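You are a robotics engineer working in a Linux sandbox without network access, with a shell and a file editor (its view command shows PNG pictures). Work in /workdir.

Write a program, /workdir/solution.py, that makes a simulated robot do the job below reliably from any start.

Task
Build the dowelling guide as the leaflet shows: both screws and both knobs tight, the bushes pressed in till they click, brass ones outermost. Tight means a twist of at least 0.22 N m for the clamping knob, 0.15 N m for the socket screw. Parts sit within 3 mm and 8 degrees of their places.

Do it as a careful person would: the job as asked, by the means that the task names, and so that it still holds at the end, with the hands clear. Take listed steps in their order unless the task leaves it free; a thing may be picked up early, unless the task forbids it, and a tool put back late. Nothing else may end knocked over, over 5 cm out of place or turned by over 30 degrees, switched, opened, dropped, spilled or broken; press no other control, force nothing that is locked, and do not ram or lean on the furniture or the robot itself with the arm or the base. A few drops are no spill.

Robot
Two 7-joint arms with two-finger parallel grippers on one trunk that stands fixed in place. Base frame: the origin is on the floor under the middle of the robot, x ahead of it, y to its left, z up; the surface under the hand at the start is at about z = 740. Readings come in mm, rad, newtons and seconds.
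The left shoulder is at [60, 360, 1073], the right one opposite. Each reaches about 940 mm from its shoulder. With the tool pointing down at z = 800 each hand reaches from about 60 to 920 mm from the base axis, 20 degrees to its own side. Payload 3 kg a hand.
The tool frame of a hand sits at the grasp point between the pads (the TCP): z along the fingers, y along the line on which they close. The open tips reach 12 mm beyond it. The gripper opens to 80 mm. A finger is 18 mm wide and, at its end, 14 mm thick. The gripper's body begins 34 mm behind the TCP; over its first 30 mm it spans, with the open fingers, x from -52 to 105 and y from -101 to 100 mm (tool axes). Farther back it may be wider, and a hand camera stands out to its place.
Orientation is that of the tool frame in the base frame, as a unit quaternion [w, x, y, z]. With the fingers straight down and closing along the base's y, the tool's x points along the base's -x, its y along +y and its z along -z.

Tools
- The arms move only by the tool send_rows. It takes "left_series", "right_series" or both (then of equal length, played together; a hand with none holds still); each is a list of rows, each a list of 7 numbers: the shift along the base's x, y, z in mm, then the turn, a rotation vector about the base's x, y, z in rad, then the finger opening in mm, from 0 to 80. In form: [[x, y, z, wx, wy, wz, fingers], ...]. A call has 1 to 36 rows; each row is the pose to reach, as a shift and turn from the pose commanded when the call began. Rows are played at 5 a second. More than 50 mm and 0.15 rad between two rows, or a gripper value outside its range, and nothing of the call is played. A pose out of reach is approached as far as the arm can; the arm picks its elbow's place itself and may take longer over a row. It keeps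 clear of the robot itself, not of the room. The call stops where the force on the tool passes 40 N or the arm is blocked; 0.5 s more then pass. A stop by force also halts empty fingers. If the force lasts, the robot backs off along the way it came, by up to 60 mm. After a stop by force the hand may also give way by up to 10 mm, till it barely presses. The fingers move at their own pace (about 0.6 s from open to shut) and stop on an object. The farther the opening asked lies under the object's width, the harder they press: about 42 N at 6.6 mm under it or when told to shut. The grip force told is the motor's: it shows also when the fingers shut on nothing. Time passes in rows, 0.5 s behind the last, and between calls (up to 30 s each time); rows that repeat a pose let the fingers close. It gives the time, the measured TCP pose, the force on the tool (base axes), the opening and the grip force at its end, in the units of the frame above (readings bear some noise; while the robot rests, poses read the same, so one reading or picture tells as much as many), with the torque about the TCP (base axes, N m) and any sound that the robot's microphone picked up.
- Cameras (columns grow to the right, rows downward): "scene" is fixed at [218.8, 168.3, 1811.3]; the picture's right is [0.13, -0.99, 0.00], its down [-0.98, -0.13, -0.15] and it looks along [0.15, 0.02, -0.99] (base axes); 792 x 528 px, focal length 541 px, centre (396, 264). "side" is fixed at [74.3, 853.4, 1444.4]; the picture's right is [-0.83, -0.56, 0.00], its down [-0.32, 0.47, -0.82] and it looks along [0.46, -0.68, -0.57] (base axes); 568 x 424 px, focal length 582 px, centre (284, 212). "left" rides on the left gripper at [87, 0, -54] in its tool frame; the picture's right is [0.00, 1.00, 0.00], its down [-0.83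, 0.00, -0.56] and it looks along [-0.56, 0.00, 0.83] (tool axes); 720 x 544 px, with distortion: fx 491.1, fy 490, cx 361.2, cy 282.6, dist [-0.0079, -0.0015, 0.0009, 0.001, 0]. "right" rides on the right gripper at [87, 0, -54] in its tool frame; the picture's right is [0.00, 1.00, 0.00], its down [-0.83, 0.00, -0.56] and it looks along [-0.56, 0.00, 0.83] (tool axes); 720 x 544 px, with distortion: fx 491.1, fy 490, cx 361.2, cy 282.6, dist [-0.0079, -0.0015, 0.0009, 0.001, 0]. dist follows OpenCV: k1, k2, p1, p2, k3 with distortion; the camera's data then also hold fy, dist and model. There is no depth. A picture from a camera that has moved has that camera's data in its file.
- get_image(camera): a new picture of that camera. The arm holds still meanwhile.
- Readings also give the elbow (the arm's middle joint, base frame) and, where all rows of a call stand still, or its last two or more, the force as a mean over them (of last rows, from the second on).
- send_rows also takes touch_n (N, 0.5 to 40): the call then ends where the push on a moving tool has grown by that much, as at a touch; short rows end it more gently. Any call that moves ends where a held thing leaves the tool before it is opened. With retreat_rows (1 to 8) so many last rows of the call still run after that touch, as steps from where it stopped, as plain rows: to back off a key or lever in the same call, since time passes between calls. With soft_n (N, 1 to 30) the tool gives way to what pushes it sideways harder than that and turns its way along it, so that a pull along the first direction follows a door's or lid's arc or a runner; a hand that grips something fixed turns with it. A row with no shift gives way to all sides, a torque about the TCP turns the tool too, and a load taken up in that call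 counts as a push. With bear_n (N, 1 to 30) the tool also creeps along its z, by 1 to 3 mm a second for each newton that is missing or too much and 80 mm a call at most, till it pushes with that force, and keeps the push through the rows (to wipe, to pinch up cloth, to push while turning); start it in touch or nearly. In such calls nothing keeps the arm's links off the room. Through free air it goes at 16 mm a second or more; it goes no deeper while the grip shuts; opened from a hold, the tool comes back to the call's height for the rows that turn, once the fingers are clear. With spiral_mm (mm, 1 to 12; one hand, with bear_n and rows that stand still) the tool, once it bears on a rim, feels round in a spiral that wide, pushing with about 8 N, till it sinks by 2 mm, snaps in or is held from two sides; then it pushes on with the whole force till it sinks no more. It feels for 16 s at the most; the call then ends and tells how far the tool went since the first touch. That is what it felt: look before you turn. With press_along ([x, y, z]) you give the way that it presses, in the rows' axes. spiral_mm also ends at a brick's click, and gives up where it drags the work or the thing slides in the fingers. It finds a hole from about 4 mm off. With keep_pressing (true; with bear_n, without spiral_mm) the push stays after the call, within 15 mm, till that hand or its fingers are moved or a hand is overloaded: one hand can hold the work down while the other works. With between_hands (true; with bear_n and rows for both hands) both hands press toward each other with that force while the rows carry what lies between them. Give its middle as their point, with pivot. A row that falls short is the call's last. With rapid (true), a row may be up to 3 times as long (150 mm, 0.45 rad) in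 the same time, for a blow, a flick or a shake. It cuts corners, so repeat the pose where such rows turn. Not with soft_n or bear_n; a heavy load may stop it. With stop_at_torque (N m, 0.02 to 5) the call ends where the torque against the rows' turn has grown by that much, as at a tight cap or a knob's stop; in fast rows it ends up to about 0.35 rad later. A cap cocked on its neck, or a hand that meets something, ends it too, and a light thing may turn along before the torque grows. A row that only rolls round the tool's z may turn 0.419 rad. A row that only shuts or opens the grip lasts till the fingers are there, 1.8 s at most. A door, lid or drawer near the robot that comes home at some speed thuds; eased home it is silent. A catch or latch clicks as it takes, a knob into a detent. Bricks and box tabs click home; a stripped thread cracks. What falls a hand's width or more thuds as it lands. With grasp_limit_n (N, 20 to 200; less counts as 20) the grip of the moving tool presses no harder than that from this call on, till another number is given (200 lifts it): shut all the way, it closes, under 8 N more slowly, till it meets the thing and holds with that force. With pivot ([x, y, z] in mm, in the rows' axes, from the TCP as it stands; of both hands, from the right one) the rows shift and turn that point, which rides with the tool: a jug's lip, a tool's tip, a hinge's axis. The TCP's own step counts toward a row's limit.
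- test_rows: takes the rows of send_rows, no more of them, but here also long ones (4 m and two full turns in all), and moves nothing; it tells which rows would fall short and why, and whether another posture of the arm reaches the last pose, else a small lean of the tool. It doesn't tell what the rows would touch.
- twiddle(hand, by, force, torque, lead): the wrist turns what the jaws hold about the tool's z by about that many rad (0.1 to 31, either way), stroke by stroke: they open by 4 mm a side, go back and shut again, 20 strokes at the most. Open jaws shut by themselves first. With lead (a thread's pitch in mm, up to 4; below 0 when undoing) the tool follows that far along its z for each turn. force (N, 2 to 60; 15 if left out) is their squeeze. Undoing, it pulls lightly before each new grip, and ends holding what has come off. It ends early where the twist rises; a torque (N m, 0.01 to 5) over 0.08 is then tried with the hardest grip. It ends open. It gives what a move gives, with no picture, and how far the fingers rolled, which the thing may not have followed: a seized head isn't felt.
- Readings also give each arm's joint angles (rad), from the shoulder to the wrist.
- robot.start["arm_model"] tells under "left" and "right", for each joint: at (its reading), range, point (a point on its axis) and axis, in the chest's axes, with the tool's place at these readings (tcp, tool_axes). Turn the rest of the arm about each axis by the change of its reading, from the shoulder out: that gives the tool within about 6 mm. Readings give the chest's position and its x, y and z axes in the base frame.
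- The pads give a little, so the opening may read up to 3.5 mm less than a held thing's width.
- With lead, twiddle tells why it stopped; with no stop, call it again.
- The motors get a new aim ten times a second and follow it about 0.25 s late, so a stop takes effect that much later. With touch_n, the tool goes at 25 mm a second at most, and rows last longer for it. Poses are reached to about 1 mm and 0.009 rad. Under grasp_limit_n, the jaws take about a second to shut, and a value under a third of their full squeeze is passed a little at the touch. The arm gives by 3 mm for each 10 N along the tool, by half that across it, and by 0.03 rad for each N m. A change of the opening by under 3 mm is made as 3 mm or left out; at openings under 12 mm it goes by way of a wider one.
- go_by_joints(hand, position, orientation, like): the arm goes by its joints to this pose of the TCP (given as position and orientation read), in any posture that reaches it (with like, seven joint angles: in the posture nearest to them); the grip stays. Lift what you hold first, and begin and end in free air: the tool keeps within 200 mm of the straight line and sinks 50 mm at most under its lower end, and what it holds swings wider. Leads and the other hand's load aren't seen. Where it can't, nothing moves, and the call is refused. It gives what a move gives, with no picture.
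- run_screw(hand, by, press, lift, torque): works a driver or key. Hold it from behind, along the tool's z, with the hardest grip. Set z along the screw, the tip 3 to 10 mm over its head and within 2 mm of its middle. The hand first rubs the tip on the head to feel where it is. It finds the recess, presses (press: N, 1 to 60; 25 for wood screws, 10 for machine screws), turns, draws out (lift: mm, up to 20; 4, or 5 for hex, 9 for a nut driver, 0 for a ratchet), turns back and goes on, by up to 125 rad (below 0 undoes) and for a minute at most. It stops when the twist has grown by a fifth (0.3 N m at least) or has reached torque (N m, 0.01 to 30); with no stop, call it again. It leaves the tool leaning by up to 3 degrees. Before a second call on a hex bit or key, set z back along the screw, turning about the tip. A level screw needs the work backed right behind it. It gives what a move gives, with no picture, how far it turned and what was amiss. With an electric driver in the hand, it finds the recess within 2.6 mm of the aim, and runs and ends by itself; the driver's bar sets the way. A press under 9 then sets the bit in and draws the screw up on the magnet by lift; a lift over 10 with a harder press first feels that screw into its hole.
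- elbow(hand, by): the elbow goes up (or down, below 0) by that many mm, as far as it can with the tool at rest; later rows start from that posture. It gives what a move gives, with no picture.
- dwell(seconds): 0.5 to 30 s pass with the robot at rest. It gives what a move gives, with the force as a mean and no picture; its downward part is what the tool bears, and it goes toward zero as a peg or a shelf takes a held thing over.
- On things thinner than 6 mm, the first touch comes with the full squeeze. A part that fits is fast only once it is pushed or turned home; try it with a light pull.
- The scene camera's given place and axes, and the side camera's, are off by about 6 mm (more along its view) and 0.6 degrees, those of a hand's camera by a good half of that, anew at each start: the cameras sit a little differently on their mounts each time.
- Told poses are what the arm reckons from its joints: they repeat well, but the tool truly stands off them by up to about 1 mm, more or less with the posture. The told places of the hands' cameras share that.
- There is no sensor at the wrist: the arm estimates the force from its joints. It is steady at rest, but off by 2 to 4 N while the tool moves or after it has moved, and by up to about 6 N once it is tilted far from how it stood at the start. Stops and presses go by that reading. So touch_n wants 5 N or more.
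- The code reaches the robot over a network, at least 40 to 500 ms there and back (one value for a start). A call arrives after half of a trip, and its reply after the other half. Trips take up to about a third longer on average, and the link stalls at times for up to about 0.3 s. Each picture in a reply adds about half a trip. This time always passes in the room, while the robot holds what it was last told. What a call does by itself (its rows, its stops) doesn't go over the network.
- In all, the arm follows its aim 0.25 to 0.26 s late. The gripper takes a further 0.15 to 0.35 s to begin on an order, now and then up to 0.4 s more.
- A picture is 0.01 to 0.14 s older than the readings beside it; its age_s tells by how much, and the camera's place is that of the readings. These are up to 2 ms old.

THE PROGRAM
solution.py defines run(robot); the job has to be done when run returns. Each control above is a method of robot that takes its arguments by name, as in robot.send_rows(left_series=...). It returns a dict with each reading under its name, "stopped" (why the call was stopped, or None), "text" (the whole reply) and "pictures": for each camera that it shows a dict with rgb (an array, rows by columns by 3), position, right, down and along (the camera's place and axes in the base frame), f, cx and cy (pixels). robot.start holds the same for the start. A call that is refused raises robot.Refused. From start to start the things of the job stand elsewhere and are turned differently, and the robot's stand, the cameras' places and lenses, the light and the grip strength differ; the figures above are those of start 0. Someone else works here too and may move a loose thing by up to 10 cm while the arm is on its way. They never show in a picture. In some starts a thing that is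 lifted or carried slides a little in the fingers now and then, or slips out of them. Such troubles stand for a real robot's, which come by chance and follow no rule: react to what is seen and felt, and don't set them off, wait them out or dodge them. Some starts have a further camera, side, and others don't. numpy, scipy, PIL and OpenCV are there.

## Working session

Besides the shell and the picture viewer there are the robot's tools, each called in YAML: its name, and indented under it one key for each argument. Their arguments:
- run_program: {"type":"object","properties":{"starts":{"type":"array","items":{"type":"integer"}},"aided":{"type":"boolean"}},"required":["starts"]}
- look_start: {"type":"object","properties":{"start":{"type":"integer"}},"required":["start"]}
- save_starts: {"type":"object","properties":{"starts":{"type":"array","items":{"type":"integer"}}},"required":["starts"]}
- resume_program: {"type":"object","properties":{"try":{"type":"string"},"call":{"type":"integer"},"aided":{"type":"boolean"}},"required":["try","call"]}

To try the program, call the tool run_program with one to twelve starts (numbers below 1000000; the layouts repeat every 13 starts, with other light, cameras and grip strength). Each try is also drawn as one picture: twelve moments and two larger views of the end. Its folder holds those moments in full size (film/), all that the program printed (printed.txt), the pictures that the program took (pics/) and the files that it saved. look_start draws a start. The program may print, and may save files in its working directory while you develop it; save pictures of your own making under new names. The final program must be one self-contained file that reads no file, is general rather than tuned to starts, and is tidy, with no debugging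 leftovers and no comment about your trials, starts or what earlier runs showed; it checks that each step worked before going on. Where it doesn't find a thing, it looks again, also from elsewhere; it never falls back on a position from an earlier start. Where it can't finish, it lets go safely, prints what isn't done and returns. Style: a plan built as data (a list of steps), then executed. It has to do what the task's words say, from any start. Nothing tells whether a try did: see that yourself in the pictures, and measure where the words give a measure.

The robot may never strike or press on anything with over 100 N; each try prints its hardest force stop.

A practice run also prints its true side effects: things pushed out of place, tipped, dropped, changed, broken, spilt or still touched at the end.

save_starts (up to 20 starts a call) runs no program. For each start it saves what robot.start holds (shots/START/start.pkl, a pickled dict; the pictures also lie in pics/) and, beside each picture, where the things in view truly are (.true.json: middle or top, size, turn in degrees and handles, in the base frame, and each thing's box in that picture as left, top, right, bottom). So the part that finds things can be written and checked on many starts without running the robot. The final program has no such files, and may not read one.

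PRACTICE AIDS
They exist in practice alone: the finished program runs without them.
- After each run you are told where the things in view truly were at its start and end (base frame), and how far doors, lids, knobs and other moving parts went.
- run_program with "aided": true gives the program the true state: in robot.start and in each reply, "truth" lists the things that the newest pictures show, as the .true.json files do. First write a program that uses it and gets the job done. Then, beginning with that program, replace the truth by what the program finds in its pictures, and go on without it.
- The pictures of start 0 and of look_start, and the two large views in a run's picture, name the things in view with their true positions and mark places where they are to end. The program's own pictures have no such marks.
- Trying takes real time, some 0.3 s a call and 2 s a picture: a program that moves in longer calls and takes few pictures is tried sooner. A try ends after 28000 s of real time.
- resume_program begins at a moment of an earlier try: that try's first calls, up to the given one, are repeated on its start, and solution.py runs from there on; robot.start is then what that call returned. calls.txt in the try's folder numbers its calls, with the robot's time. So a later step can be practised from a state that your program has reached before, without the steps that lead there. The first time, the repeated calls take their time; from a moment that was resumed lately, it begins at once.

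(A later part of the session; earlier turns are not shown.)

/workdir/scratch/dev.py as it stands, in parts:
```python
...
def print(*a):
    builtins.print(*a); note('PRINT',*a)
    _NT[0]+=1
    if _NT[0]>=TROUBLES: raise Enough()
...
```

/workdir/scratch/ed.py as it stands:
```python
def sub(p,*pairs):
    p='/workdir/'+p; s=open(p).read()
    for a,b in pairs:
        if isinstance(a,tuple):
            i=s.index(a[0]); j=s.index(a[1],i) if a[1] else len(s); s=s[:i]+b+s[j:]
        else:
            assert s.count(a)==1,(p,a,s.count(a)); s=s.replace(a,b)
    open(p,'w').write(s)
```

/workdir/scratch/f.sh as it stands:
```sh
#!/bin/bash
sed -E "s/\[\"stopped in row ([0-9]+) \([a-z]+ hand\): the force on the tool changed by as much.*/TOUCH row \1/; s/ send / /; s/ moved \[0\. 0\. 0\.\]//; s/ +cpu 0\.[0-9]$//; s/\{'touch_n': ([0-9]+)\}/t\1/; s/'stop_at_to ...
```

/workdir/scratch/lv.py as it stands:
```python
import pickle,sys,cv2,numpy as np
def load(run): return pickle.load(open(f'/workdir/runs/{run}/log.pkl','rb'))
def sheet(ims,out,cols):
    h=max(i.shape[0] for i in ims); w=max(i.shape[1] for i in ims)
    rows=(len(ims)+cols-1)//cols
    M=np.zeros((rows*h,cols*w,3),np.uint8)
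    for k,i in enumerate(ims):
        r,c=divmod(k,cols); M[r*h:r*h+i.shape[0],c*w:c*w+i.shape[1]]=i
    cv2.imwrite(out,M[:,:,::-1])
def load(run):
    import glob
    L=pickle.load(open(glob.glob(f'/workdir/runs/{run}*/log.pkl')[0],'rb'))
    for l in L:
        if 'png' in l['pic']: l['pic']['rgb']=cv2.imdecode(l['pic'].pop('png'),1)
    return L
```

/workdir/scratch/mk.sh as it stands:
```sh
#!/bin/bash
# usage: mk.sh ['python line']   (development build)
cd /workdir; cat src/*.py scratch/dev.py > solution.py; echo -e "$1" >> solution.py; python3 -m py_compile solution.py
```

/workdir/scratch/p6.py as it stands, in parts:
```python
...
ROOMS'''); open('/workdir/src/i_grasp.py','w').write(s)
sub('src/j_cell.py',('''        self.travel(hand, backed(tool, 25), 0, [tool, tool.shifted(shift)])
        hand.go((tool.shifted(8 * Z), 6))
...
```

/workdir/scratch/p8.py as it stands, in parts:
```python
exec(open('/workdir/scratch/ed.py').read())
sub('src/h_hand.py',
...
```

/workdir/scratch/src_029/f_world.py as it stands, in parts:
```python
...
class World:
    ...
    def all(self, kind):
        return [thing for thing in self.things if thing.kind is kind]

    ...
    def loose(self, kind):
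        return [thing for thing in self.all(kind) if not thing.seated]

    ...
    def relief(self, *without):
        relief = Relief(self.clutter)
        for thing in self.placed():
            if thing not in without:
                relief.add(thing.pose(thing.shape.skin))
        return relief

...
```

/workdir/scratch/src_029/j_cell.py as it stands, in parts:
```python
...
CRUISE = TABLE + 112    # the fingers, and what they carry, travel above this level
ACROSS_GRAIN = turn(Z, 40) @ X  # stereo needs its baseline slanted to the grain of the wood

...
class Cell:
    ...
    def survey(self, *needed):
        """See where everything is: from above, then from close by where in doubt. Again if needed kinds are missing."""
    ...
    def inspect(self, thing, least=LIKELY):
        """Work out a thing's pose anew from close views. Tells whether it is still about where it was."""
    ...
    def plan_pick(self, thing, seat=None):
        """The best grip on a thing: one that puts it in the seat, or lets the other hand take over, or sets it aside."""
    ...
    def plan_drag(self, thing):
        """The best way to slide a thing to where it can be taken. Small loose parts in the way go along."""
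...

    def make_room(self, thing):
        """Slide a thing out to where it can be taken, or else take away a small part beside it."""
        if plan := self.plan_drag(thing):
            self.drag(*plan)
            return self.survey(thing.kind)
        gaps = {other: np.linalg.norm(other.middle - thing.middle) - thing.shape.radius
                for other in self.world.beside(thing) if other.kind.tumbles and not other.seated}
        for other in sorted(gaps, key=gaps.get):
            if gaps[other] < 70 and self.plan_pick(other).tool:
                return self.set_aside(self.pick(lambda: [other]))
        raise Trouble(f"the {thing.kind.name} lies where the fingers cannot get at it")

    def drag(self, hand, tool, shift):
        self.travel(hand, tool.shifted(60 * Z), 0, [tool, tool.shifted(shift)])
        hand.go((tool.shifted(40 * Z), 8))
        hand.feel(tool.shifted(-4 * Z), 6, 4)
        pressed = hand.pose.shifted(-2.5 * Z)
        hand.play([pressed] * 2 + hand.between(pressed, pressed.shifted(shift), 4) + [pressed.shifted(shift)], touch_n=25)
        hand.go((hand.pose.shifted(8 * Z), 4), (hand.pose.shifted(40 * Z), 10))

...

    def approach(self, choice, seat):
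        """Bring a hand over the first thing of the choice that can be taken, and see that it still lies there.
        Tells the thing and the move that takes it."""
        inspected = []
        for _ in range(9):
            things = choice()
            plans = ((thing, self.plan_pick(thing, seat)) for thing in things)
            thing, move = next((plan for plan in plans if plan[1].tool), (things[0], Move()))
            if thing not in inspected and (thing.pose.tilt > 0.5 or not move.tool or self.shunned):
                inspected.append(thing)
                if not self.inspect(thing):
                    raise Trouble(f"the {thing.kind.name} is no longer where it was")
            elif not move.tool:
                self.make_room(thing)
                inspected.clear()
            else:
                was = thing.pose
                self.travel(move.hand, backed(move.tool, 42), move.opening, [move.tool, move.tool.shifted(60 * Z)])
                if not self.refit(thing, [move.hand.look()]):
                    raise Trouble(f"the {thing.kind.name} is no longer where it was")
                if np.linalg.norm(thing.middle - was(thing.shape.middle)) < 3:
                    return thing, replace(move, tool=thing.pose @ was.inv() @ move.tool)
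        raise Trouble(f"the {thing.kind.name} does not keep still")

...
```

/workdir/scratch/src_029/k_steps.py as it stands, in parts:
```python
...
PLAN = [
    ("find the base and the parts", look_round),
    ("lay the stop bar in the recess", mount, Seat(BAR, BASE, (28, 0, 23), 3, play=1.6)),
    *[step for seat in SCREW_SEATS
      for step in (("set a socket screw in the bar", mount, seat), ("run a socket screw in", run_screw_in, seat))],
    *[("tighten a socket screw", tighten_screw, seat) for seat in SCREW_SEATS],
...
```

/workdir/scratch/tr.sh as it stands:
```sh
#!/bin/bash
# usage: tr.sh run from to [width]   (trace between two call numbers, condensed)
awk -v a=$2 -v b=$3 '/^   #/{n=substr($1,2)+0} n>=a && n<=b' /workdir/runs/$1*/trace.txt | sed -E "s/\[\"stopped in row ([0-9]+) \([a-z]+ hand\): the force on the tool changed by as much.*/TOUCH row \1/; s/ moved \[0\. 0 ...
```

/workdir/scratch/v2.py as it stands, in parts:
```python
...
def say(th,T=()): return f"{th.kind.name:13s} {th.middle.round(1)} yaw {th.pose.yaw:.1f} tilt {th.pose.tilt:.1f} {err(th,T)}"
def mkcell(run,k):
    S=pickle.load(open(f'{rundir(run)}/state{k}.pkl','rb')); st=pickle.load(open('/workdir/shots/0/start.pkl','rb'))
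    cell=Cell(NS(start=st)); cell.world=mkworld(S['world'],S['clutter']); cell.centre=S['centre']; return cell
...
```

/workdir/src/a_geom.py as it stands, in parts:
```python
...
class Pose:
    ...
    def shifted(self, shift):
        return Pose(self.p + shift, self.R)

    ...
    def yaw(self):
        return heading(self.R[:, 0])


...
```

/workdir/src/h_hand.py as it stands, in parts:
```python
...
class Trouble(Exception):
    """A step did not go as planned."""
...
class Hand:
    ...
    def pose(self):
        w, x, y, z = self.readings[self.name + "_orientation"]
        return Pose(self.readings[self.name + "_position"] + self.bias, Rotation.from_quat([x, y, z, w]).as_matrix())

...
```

View /workdir/scratch/o.png

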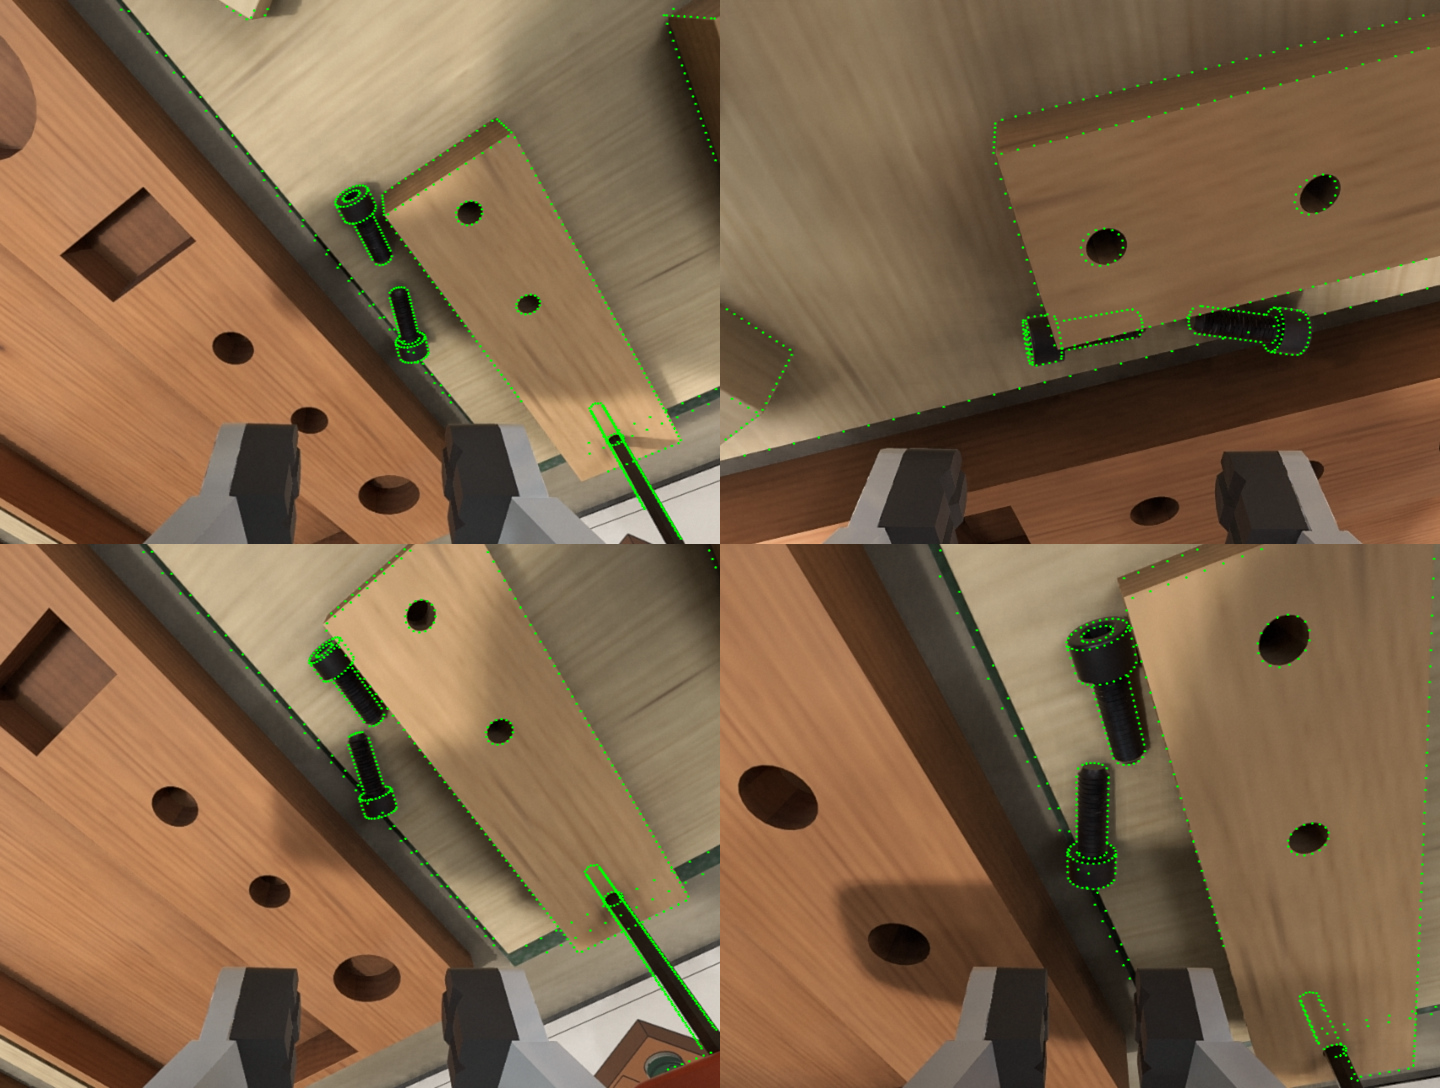

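```bash
cd /workdir && awk '/^STEP 2 /{p=1} /^STEP 6 /{p=0} p' runs/029_start62/trace.txt | grep -E "STEP|PRINT|plan_pick c|plan_drag|plan_put|set_aside|hand_over|refit_load" | scratch/f.sh 170 | tail -n +16; scratch/tr.sh 029_start62 258 275 170; scratch/tr.sh 029_start62 416 423 170; grep -h "w 32 o" runs/02[3-9]*/trace.txt | wc -l; grep -l "w 32 o" runs/0*/trace.txt
```

```text
plan_pick cost 120.5 right p[ 535.1 -225.2  770.7] lean 23 yaw 75 held[-3.2 14.1 16. ] psi 90 w 32 o 45  cpu 3.6
PRINT set a screw in the bar: the socket screw is no longer where it was
plan_pick cost 118.8 right p[ 502.4 -214.1  770.8] lean 11 yaw 88 held[ 8.3 13.8 16. ] psi 90 w 32 o 45  cpu 3.4
PRINT set a screw in the bar: the fingers shut to 7.4 mm on the socket screw
plan_pick cost 142.3 right p[ 535.  -224.2  771.9] lean 37 yaw -102 held[-2.3 15.4 16. ] psi 90 w 32 o 45  cpu 3.2
plan_pick cost 128.9 right p[ 535.9 -223.1  771.8] lean 23 yaw -105 held[-0.8 15.1 16. ] psi 90 w 32 o 45  cpu 3.5
PRINT set a screw in the bar: the fingers shut to 7.0 mm on the socket screw
plan_pick cost 93.5 right p[ 542.1 -223.1  767.2] lean 1 yaw 164 held[ 0.   8.1 36.6] psi 82 w 13 o 21  cpu 9.9
plan_pick cost 94.6 right p[ 541.1 -222.7  767.7] lean 1 yaw 165 held[ 0.   8.1 36.6] psi 82 w 13 o 21  cpu 8.3
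refit_load screw [ 522.6 -217.5  807.2] yaw 74.9 tilt 81.5 err[-0.4  0.5 -0.8] yaw -132.0 tilt 82 grasp [-19.3   0.2  10.3] rot 82.6  [1.11]
plan_put NONE
plan_pick cost 72.7 right p[410.  214.  766.5] lean 14 yaw 90 held[0.  9.7 8.2] psi 97 w 8 o 20  cpu 18.7
plan_pick cost 48.9 left p[386.7 217.4 766.2] lean 9 yaw -75 held[0.  9.9 4.3] psi 75 w 8 o 20  cpu 7.0
set_aside    cpu 25.9
plan_pick cost 49.1 left p[386.7 218.4 765.9] lean 9 yaw -75 held[0.  9.9 4.3] psi 75 w 8 o 20  cpu 7.0
plan_pick cost 57.0 left p[388.1 209.6 765.2] lean 1 yaw -77 held[ 2.3  8.7 13.2] psi 83 w 8 o 24  cpu 9.9
refit_load screw [390.2 205.6 806.4] yaw 15.3 tilt 81.8 err[-0.8  0.6 -0.6] yaw 143.0 tilt 83 grasp [-4.5  0.   8.7] rot 82.5
plan_put NONE
   #569 pic 205 left hand_over
   #573 pic 206 right hand_over
refit_load screw [440.8 -10.1 971.8] yaw 18.2 tilt 43.9 err[-0.2 -1.1 -0.2] yaw 97.0 tilt 43 grasp [-5.2 -0.1  9.2] rot 84.3  [1.03]
   #582 pic 207 right hand_over
refit_load screw [440.   -9.5 971.6] yaw 18.0 tilt 44.5 err[-0.  -0.5 -0.4] yaw 97.0 tilt 43 grasp [ 0.1  0.7 22.4] rot 0.7  [1.05]
hand_over cost 10.4 right p[444.7 -25.  987.8] lean 44 yaw 80 held[ 0.   0.  38.2] psi 0 w 13 o 23  [1.03, 1.05]
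plan_put cost 1.1 right p[559.5 -30.4 814.4] lean 1 yaw 105 held[ 0.7 -0.  38.4] psi 1 w 13 o 25
plan_put cost 1.1 right p[559.5 -30.4 814.4] lean 1 yaw 105 held[ 0.7 -0.  38.4] psi 1 w 13 o 25
refit_load screw [559.  -31.3 870.3] yaw 45.2 tilt 0.3 err[-0.  -1.3  1.3] yaw 125.0 tilt 1 grasp [-0.1  0.7 21.7] rot 0.8  [1.01]
refit_load screw [558.9 -30.3 813.9] yaw 44.7 tilt 0.7 err[ 0.9 -0.3  0.9] yaw 125.0 tilt 1 grasp [-0.3  0.7 21.3] rot 1.3  [1.02]
STEP 3 run a screw in call 593 t 1165.0 real 1293
STEP 4 set a screw in the bar call 633 t 1254.8 real 1429
plan_drag right [ 502.  -208.8  777. ] lean 0 shift [-55.   0.   0.]  cpu 11.0
plan_pick cost 48.7 right p[ 494.  -204.4  778.4] lean 23 yaw 90 held[ 0.  -0.1  5.6] psi 158 w 8 o 20  cpu 4.4
plan_pick cost 49.3 right p[ 493.7 -205.3  777.8] lean 15 yaw 88 held[ 0.  -1.   6.2] psi 165 w 8 o 20  cpu 1.9
refit_load screw [ 493.2 -204.8  817.7] yaw 177.1 tilt 179.9 err[ 1.2  0.2 -0.3] yaw 51.0 tilt 180 grasp [-3.5  0.   9.4] rot 165.0
plan_put NONE
   #706 pic 237 right hand_over
   #710 pic 238 left hand_over
refit_load screw [438.7   9.9 977.3] yaw -176.0 tilt 84.2 err[0.7 0.9 0.3] yaw -34.0 tilt 85 grasp [-3.5 -0.   9.6] rot 164.3  [1.04]
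   #718 pic 239 left hand_over
refit_load screw [438.7   9.4 977.2] yaw -176.8 tilt 83.8 err[0.7 0.4 0.2] yaw -34.0 tilt 85 grasp [-0.2 -0.1 18.2] rot 0.7  [0.97]
hand_over cost 20.4 left p[436.5  26.8 979. ] lean 84 yaw 157 held[ 0.   0.  33.2] psi 0 w 13 o 23  [1.04, 0.97]
plan_put cost 0.8 left p[559.2  62.1 810.2] lean 1 yaw -105 held[-0.   0.2 34.2] psi 1 w 13 o 25
plan_put cost 0.8 left p[559.2  62.1 810.2] lean 1 yaw -105 held[-0.   0.2 34.2] psi 1 w 13 o 25
refit_load screw [560.   62.  869.9] yaw -104.9 tilt 0.2 err[1.  2.  0.9] yaw 25.0 tilt 1 grasp [-0.4  0.4 17.5] rot 0.7  [0.98]
refit_load screw [558.7  62.2 813.6] yaw -105.4 tilt 0.1 err[0.7 1.2 0.6] yaw 25.0 tilt 1 grasp [-0.6  0.7 17.6] rot 0.9  [1.04]
STEP 5 run a screw in call 729 t 1456.6 real 1640
   #259 498.4 r 2  p[507.7, -213.7, 875.8] F[0.2, -0.3, -1.3] T0.04 w30.1 
   #260 504.6 r 27  p[504.3, -196.1, 811.3] F[0.9, -0.9, 0.3] T0.04 w41.0 
   #261 pic 94 right approach
refit True screw [ 504.7 -211.   756.9] yaw -96.8 tilt 82.8 err[ 0.7 -1.  -0.1] yaw -68.0 tilt 82 moved [ 0.2 -0.8 -0. ] [1.01]
   #262 506.4 r 3  p[504.2, -201.8, 799.7] F[-0.6, 0.3, 0.8] T0.12 w41.0 
   #263 508.8 r 8 t7 p[504.7, -212.6, 770.8] F[-0.4, 0.3, 5.1] T0.02 w41.0 
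   #264 510.2 r 1  p[504.6, -212.8, 770.9] F[0.2, -0.6, 2.5] T-0.04 w31.0 
   #265 512.4 r 7  p[504.2, -212.5, 820.2] F[-0.1, -0.4, 0.9] T0.01 w31.0 
   #266 pic 95 right pick
refit_load screw [ 505.  -210.7  806.3] yaw -93.7 tilt 90.1 err[ 1.  -0.7  0.3] yaw -67.0 tilt 82 grasp [-6.8  0.  12.2] rot 89.9  [0.39, 0.51, 0.43, 0.43]
plan_put NONE
plan_pick cost 44.9 right p[413.8 205.2 765.3] lean 1 yaw 180 held[ 0.   8.1 13.1] psi 83 w 8 o 20  cpu 8.2
   #267 test right hand would fall short: row 11, 12, 13, 14, 15, 16, 17, 18, 19, 20, 21, 22, 23 (row 11: joint 1 at its end (1 is at the shoulder); short by 4.0 mm and 0
   #269 523.8 r 19  p[496.9, -244.5, 896.6] F[0.4, -0.2, 1.4] T-0.18 w0.0 ['heard: thud', 'stopped in row 5 (right hand): the held thing left the tool; the commanded pose
set_aside RAISED []
PRINT set a screw in the bar: the socket screw slipped out of the right hand
   #271 528.0 r 15  p[439.2, -470.8, 1040.0] F[0.4, -1.0, -0.6] T0.04 w0.0 
   #272 530.5 go_b r 0  p[439.3, -469.2, 1040.1] F[-0.2, 0.3, 0.8] T0.06 w0.0 
   #273 534.1 l 13  p[440.8, 470.3, 1039.8] F[0.1, -0.5, 1.8] T0.05 w19.8 
   #274 pic 96 right photograph
   #275 535.9 l 3  p[441.0, 470.1, 1040.8] F[2.2, -0.1, 2.0] T-0.03 w19.8 
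   #417 782.9 r 2  p[508.2, -209.0, 876.0] F[0.3, 0.3, -1.1] T-0.01 w30.1 
   #418 788.7 r 25  p[495.5, -208.4, 811.8] F[0.3, -0.6, 0.7] T0.18 w45.0 
   #419 pic 155 right approach
refit True screw [ 504.5 -206.8  757.1] yaw -94.6 tilt 82.3 err[ 0.5 -0.8  0.1] yaw 91.0 tilt 82 moved [ 0.  -0.9 -0. ] [1.02]
   #420 790.5 r 3  p[498.1, -211.8, 800.0] F[-0.5, -0.2, -0.1] T0.08 w45.0 
   #421 792.7 r 7 t7 p[501.4, -215.0, 770.6] F[-0.1, 0.6, 1.1] T0.11 w45.0 
   #422 794.2 r 1  p[501.4, -214.9, 770.9] F[-0.3, 1.1, 1.6] T0.16 w7.4 
   #423 795.8 r 1  p[501.4, -214.9, 770.9] F[0.0, 1.0, 0.9] T0.14 w45.4 
PRINT set a screw in the bar: the fingers shut to 7.4 mm on the socket screw
16
runs/023_start30/trace.txt
runs/026_start43/trace.txt
runs/026_start50/trace.txt
runs/029_start56/trace.txt
runs/029_start62/trace.txt
```

```bash
cd /workdir && for r in 023_start30 026_start43 026_start50 029_start56; do echo == $r; grep -E -A14 "plan_pick.*w 32 o" runs/$r/trace.txt | grep -E "w 32 o|PRINT|refit_load| 1  p" | scratch/f.sh 170 | head -12; done; grep -c plan_drag runs/02[5-9]*/trace.txt | grep -v ":0"; grep -h -A12 "^plan_drag [lr]" runs/029*/trace.txt | grep -E "plan_drag| t25|touch_n': 25" | scratch/f.sh 150
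```

```text
== 023_start30
plan_pick cost 98.9 right p[ 674.7 -142.6  758.7] lean 17 yaw -6 held[-10.6  -2.8  16. ] psi 90 w 32 o 44  cpu 3.8
plan_pick cost 101.4 right p[ 678.7 -142.8  756.4] lean 10 yaw -7 held[-8.9 -6.2 16. ] psi 90 w 32 o 41  cpu 2.7
   #90 177.9 r 1  p[679.0, -142.9, 755.8] F[-0.8, 2.2, 0.3] T0.2 w31.5 
refit_load screw [ 671.7 -142.   800.1] yaw 164.7 tilt 89.7 err[-0.3 -0.   2.1] yaw -99.0 tilt 82 grasp [ 5.5 -0.2  6.8] rot 89.9  [0.5, 0.47, 0.57, 0.18]
== 026_start43
plan_pick cost 103.8 right p[ 674.8 -143.1  758.8] lean 15 yaw -6 held[-2.8 10.6 16. ] psi 90 w 32 o 41  cpu 4.6
plan_pick cost 103.8 right p[ 674.9 -143.2  758.2] lean 15 yaw -7 held[-2.8 10.6 16. ] psi 90 w 32 o 41  cpu 3.3
   #97 164.1 r 1  p[674.4, -143.8, 758.5] F[-0.5, 0.7, -0.5] T0.12 w31.2 
refit_load screw [ 672.4 -143.1  797.2] yaw 172.3 tilt 89.4 err[ 0.4  0.9 -0.8] yaw -96.0 tilt 83 grasp [-0.6 -0.  11.2] rot 89.9  [0.41, 0.39, 0.51, 0.15]
== 026_start50
plan_pick cost 94.0 right p[565.5 -55.6 767.2] lean 15 yaw 155 held[ 0.2 10.3 16. ] psi 90 w 32 o 48  cpu 4.7
   #221 363.1 r 1  p[564.7, -55.1, 767.2] F[1.2, -0.9, 0.3] T0.17 w31.3 
refit_load screw [565.7 -55.7 806.5] yaw 154.9 tilt 90.2 err[ 0.7  0.3 -0.5] yaw -49.0 tilt 83 grasp [-2.1  0.1 10.1] rot 89.9  [0.55, 0.51, 0.57, 0.19]
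== 029_start56
plan_pick cost 99.9 right p[ 675.2 -142.8  758.3] lean 15 yaw -6 held[-2.8 10.6 16. ] psi 90 w 32 o 44  cpu 8.5
plan_pick cost 99.9 right p[ 675.5 -143.2  757.9] lean 15 yaw -6 held[-2.8 10.6 16. ] psi 90 w 32 o 44  cpu 5.7
   #154 241.2 r 1  p[675.2, -143.8, 758.1] F[-0.5, -1.3, 1.3] T0.06 w31.2 
refit_load screw [ 672.7 -143.   799.3] yaw 172.3 tilt 90.0 err[ 0.7 -0.   0.3] yaw -99.0 tilt 86 grasp [-0.1 -0.4  9. ] rot 89.7  [0.51, 0.48, 0.54, 0.12]
runs/029_start53/trace.txt:1
runs/029_start56/trace.txt:1
runs/029_start58/trace.txt:3
runs/029_start62/trace.txt:3
plan_drag left [540.  -84.7 781.5] lean 26 shift [-100.    0.    0.]  cpu 2.6
   #181 344.9 l 28 t25 p[442.6, -84.9, 779.8] F[6.0, 0.8, 10.3] T0.12 w0.0 
plan_drag left [ 531.3 -228.7  778.4] lean 12 shift [-100.    0.    0.]  cpu 18.2
   #353 659.0 l 28 t25 p[432.0, -228.9, 775.8] F[-1.1, -0.5, -1.5] T0.09 w0.0 
plan_drag right [ 556.5 -182.   779.8] lean 12 shift [-54.2   9.6   0. ]  cpu 3.7
   #205 392.2 r 17 t25 p[503.0, -171.0, 777.0] F[0.3, 0.6, 1.5] T-0.2 w0.0 
plan_drag right [ 531.5 -184.3  779.8] lean 12 shift [-55.   0.   0.]  cpu 8.3
   #260 498.6 r 17 t25 p[479.0, -183.4, 779.7] F[4.1, 3.9, 6.1] T-0.16 w0.0 
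plan_drag left [709.6   1.3 771.4] lean 12 shift [ 9.7 55.1  0. ]  cpu 29.3
   #78 179.5 l 17 t25 p[721.0, 55.5, 771.8] F[-1.2, -4.7, 4.9] T0.07 w0.0 
plan_drag left [715.  56. 769.] lean 0 shift [  0. 100.   0.]  cpu 5.3
   #135 287.9 l 29 t25 p[717.9, 155.2, 770.2] F[0.2, -4.0, 6.1] T-0.18 w0.0 
plan_drag right [ 502.  -208.8  777. ] lean 0 shift [-55.   0.   0.]  cpu 11.0
   #649 1306.7 r 17 t25 p[447.3, -208.9, 774.1] F[1.0, 0.5, -2.0] T0.06 w0.0 
```

```bash
cd /workdir && cat scratch/v2.py | head -60; cat scratch/u8.py
```

```text
import sys,glob,time,pickle; sys.path.insert(0,'/workdir/scratch')
from lv import sheet
import cv2; cv2.setNumThreads(1)
for f in sorted(glob.glob('/workdir/src/[a-z]_*.py')): exec(compile(open(f).read(),f,'exec'))
from types import SimpleNamespace as NS
np.set_printoptions(suppress=True,linewidth=200,precision=2)
KN={k.name:k for k in KINDS}
NAMES={'work board':'board','base':'guide base','stand':'stand','washer rest':'rest','guide plate':'blue','stop bar':'stop bar','hex key':'hex key','knob':'knob','socket screw':'socket screw','washer':'wide washer','brass bush':'brass','steel bush':'steel','spacer':'spacer'}
def draw(v,shape,pose,s=3,pad=15,size=None,others=()):
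    P,uv,_=outline(shape,pose,v,others)
    if len(P)<2: return np.zeros((10,10,3),np.uint8)
    lo=np.maximum(uv.min(0).astype(int)-pad,0); hi=np.minimum(uv.max(0).astype(int)+pad,(v.width,v.height))
    if (hi<=lo+2).any(): return np.zeros((10,10,3),np.uint8)
    if size: s=size/max(hi-lo)
    im=cv2.resize(v.rgb[lo[1]:hi[1],lo[0]:hi[0]],None,fx=s,fy=s,interpolation=cv2.INTER_CUBIC)
    for q in ((uv-lo+0.5)*s-0.5): cv2.circle(im,(int(round(q[0]*16)),int(round(q[1]*16))),10,(0,255,0),-1,cv2.LINE_AA,4)
    return im
def rundir(run): return (glob.glob(f'/workdir/runs/{run}') or glob.glob(f'/workdir/runs/{run}*'))[0]
def load(run):
    f=open(rundir(run)+'/log.pkl','rb'); L=[]
    while True:
        try: L.append(pickle.load(f))
        except Exception: return L
def mkview(l,cal=None):
    pic=dict(l['pic']); pic['rgb']=cv2.imdecode(pic.pop('png'),1); m,b,w=cal or l['cal']
    v=View(pic,NS(width=l['st'][l['cam']+'_grip_width'],mount=m,bias=b,white=w)); v.cam=l['cam']; v.tag=l['tag']; return v
def mkworld(dump,clutter=None):
    w=World(); w.things=[Thing(KN[n],Pose(p,R),s) for n,p,R,s,h in dump]
    if clutter is not None: w.clutter=clutter.astype(np.float32)
    return w
def truths(L):
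    T={}
    for l in L:
        for t in l['truth'] or []: T[(t['name'],tuple(np.round(np.array(t['centre'])/8)))]=t
    return list(T.values())
def err(th,T):
    c=[t for t in T if NAMES[th.kind.name] in t['name']]
    if not c: return ''
    t=min(c,key=lambda t:np.linalg.norm(t['centre']-th.middle)); return f"err{(th.middle-t['centre']).round(1)} yaw {t['yaw']} tilt {t['tilt']}"
def say(th,T=()): return f"{th.kind.name:13s} {th.middle.round(1)} yaw {th.pose.yaw:.1f} tilt {th.pose.tilt:.1f} {err(th,T)}"
def mkcell(run,k):
    S=pickle.load(open(f'{rundir(run)}/state{k}.pkl','rb')); st=pickle.load(open('/workdir/shots/0/start.pkl','rb'))
    cell=Cell(NS(start=st)); cell.world=mkworld(S['world'],S['clutter']); cell.centre=S['centre']; return cell
def save(name,ims,cols=4,size=None):
    h=max(i.shape[0] for i in ims); w=max(i.shape[1] for i in ims); rows=-(-len(ims)//cols)
    out=np.zeros((rows*h,cols*w,3),np.uint8)
    for k,i in enumerate(ims): out[k//cols*h:k//cols*h+i.shape[0],k%cols*w:k%cols*w+i.shape[1]]=i
    if size: out=cv2.resize(out,None,fx=size/out.shape[1],fy=size/out.shape[1],interpolation=cv2.INTER_AREA)
    cv2.imwrite(f'/workdir/scratch/{name}.png',out[...,::-1])
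def relimg(h):
    im=cv2.applyColorMap(np.clip((h-740)*3,0,255).astype(np.uint8),cv2.COLORMAP_TURBO)[...,::-1]
    return im[100:800,100:1200][::-1,::-1]
def pairsof(run,k):
    L=load(run); V=[mkview(l) for l in L if l['tag']=='photograph'][16*k:16*k+16]
    return L,list(zip(V[::2],V[1::2]))
# plan all picks offline
exec(open('/workdir/scratch/v2.py').read())
def _mv(m): return f"cost {m.cost:5.1f} {m.hand.name:5s} lean {180-m.tool.tilt:.0f} yaw {m.hand.yaw(m.tool):.0f} held{m.held.p.round(1)} psi {180-m.held.tilt:.0f} w {m.width} o {m.opening}" if m.tool else 'NONE'
st0=pickle.load(open('/workdir/shots/0/start.pkl','rb'))
for arg in sys.argv[1:]:
    cell=Cell(NS(start=st0)); cell.world=w=mkworld(pickle.load(open(f'scratch/w{arg}.pkl','rb')),np.load(f'scratch/c{arg}.npy')); print('==',arg,'missing',[k.name for k in w.missing()]); t0=time.process_time()
    for title,action,*a in PLAN:
        if action in (mount,press_in):
            seat=a[0]; things=sorted(w.loose(seat.kind),key=lambda t:np.linalg.norm(t.middle-seat.pose(w).p))
            if not things: continue
            for th in things:
                t=time.process_time(); m=cell.plan_pick(th,seat)
                if m.cost>58 or m.cost>30 and th.kind is not SCREW or time.process_time()-t>10: print(f'  {say(th)[:60]:60s}',_mv(m),f'cpu {time.process_time()-t:.0f}')
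                if m.tool: break
            else:
                th=things[0]; t=time.process_time()
                if p:=cell.plan_drag(th):
                    h,tool,sh=p; th.pose=th.pose.shifted(sh); print('     drag',h.name,tool.p.round(),f'lean {180-tool.tilt:.0f} yaw {h.yaw(tool):.0f}',sh.round(),f'cpu {time.process_time()-t:.0f}',_mv(cell.plan_pick(th,seat)))
                else: print('     no drag')
            th.pose=seat.pose(w).shifted(-seat.thread*Z); th.seated=True
    print('  cpu %.0f'%(time.process_time()-t0))
```

```bash
cd /workdir && cat > scratch/u9.py <<'E'
exec(open('/workdir/scratch/v2.py').read())
def _mv(m): return f"cost {m.cost:5.1f} {m.hand.name:5s} lean {180-m.tool.tilt:.0f} yaw {m.hand.yaw(m.tool):.0f} held{m.held.p.round(1)} psi {180-m.held.tilt:.0f} w {m.width} o {m.opening}" if m.tool else 'NONE'
cell=mkcell(sys.argv[1],int(sys.argv[2])); w=cell.world; seat=PLAN[int(sys.argv[2])][2]
for th in w.loose(seat.kind):
    print(say(th),_mv(cell.plan_pick(th,seat)))
    if p:=cell.plan_drag(th):
        was=th.pose; h,tool,sh=p; th.pose=th.pose.shifted(sh); print('     drag',h.name,tool.p.round(),f'lean {180-tool.tilt:.0f} yaw {h.yaw(tool):.0f}',sh.round(),_mv(cell.plan_pick(th,seat))); th.pose=was
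    else: print('no drag')
h=w.relief().heights[350:620,340:470]; im=cv2.applyColorMap(np.clip((h-740)*4,0,255).astype(np.uint8),cv2.COLORMAP_TURBO)[::-1,::-1]; cv2.imwrite('scratch/o.png',cv2.resize(im,None,fx=3,fy=3,interpolation=0))
E
timeout 400 python3 scratch/u9.py 029_start62 2
```

```text
socket screw  [ 489.6 -210.   757.5] yaw 155.4 tilt 81.5  cost 105.3 left  lean 8 yaw -102 held[-0.  12.2 16. ] psi 90 w 32 o 48
     drag left [ 482. -214.  778.] lean 0 yaw -105 [-55.   0.   0.] cost  45.6 left  lean 1 yaw -192 held[ 0.   8.1 13.1] psi 83 w 8 o 20
socket screw  [ 534.7 -222.   757. ] yaw -18.4 tilt 82.0  cost 118.1 right lean 17 yaw 72 held[-1.2 14.2 16. ] psi 90 w 32 o 45
     drag right [ 551. -235.  782.] lean 26 yaw 45 [-98.  17.   0.] cost  46.4 left  lean 0 yaw -21 held[ 0.   9.1 13.2] psi 83 w 8 o 20
```

View /workdir/scratch/o.png

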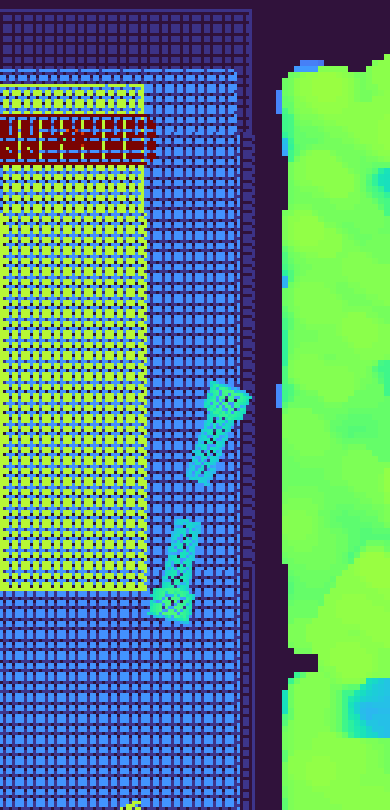

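```bash
cd /workdir && python3 - <<'E'
exec(open('/workdir/scratch/ed.py').read())
sub('src/j_cell.py',
(('    def make_room(self','        gaps = {other'),'''    def make_room(self, thing):
        """Take away a small part that lies beside a thing."""
'''),
(('    def approach(self','            else:\n                was = thing.pose'),'''    def first_choice(self, things, seat):
        """The first of the things that can be taken well, or else the one that can be taken best, and the move."""
        plans = []
        for thing in things:
            if all(move.cost > AWKWARD for _, move in plans):
                plans.append((thing, self.plan_pick(thing, seat)))
        return min(plans, key=lambda plan: plan[1].cost)

    def approach(self, choice, seat):
        """Bring a hand over a thing of the choice, which is freed first if it is hemmed in, and see that it still lies
        there. Tells the thing and the move that takes it."""
        inspected = []
        for turn_taken in range(10):
            thing, move = self.first_choice(choice(), seat)
            if thing not in inspected and (thing.pose.tilt > 0.5 or move.cost > AWKWARD or self.shunned):
                inspected.append(thing)
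                if not self.inspect(thing):
                    raise Trouble(f"the {thing.kind.name} is no longer where it was")
            elif move.cost > AWKWARD and (turn_taken < 5 or not move.tool) and (plan := self.plan_drag(thing)):
                self.drag(*plan)
                self.survey(thing.kind)
                inspected.clear()
            elif not move.tool:
                self.make_room(thing)
                inspected.clear()
'''),
('''ACROSS_GRAIN = turn''','''AWKWARD = 100           # the cost of a grip that is taken only if there is no other way
ACROSS_GRAIN = turn'''))
E
sed -i 's/turn_taken/trial/' src/j_cell.py; scratch/mk.sh 'LIMIT=5200; TROUBLES=9'
```

```text
(no output)
```

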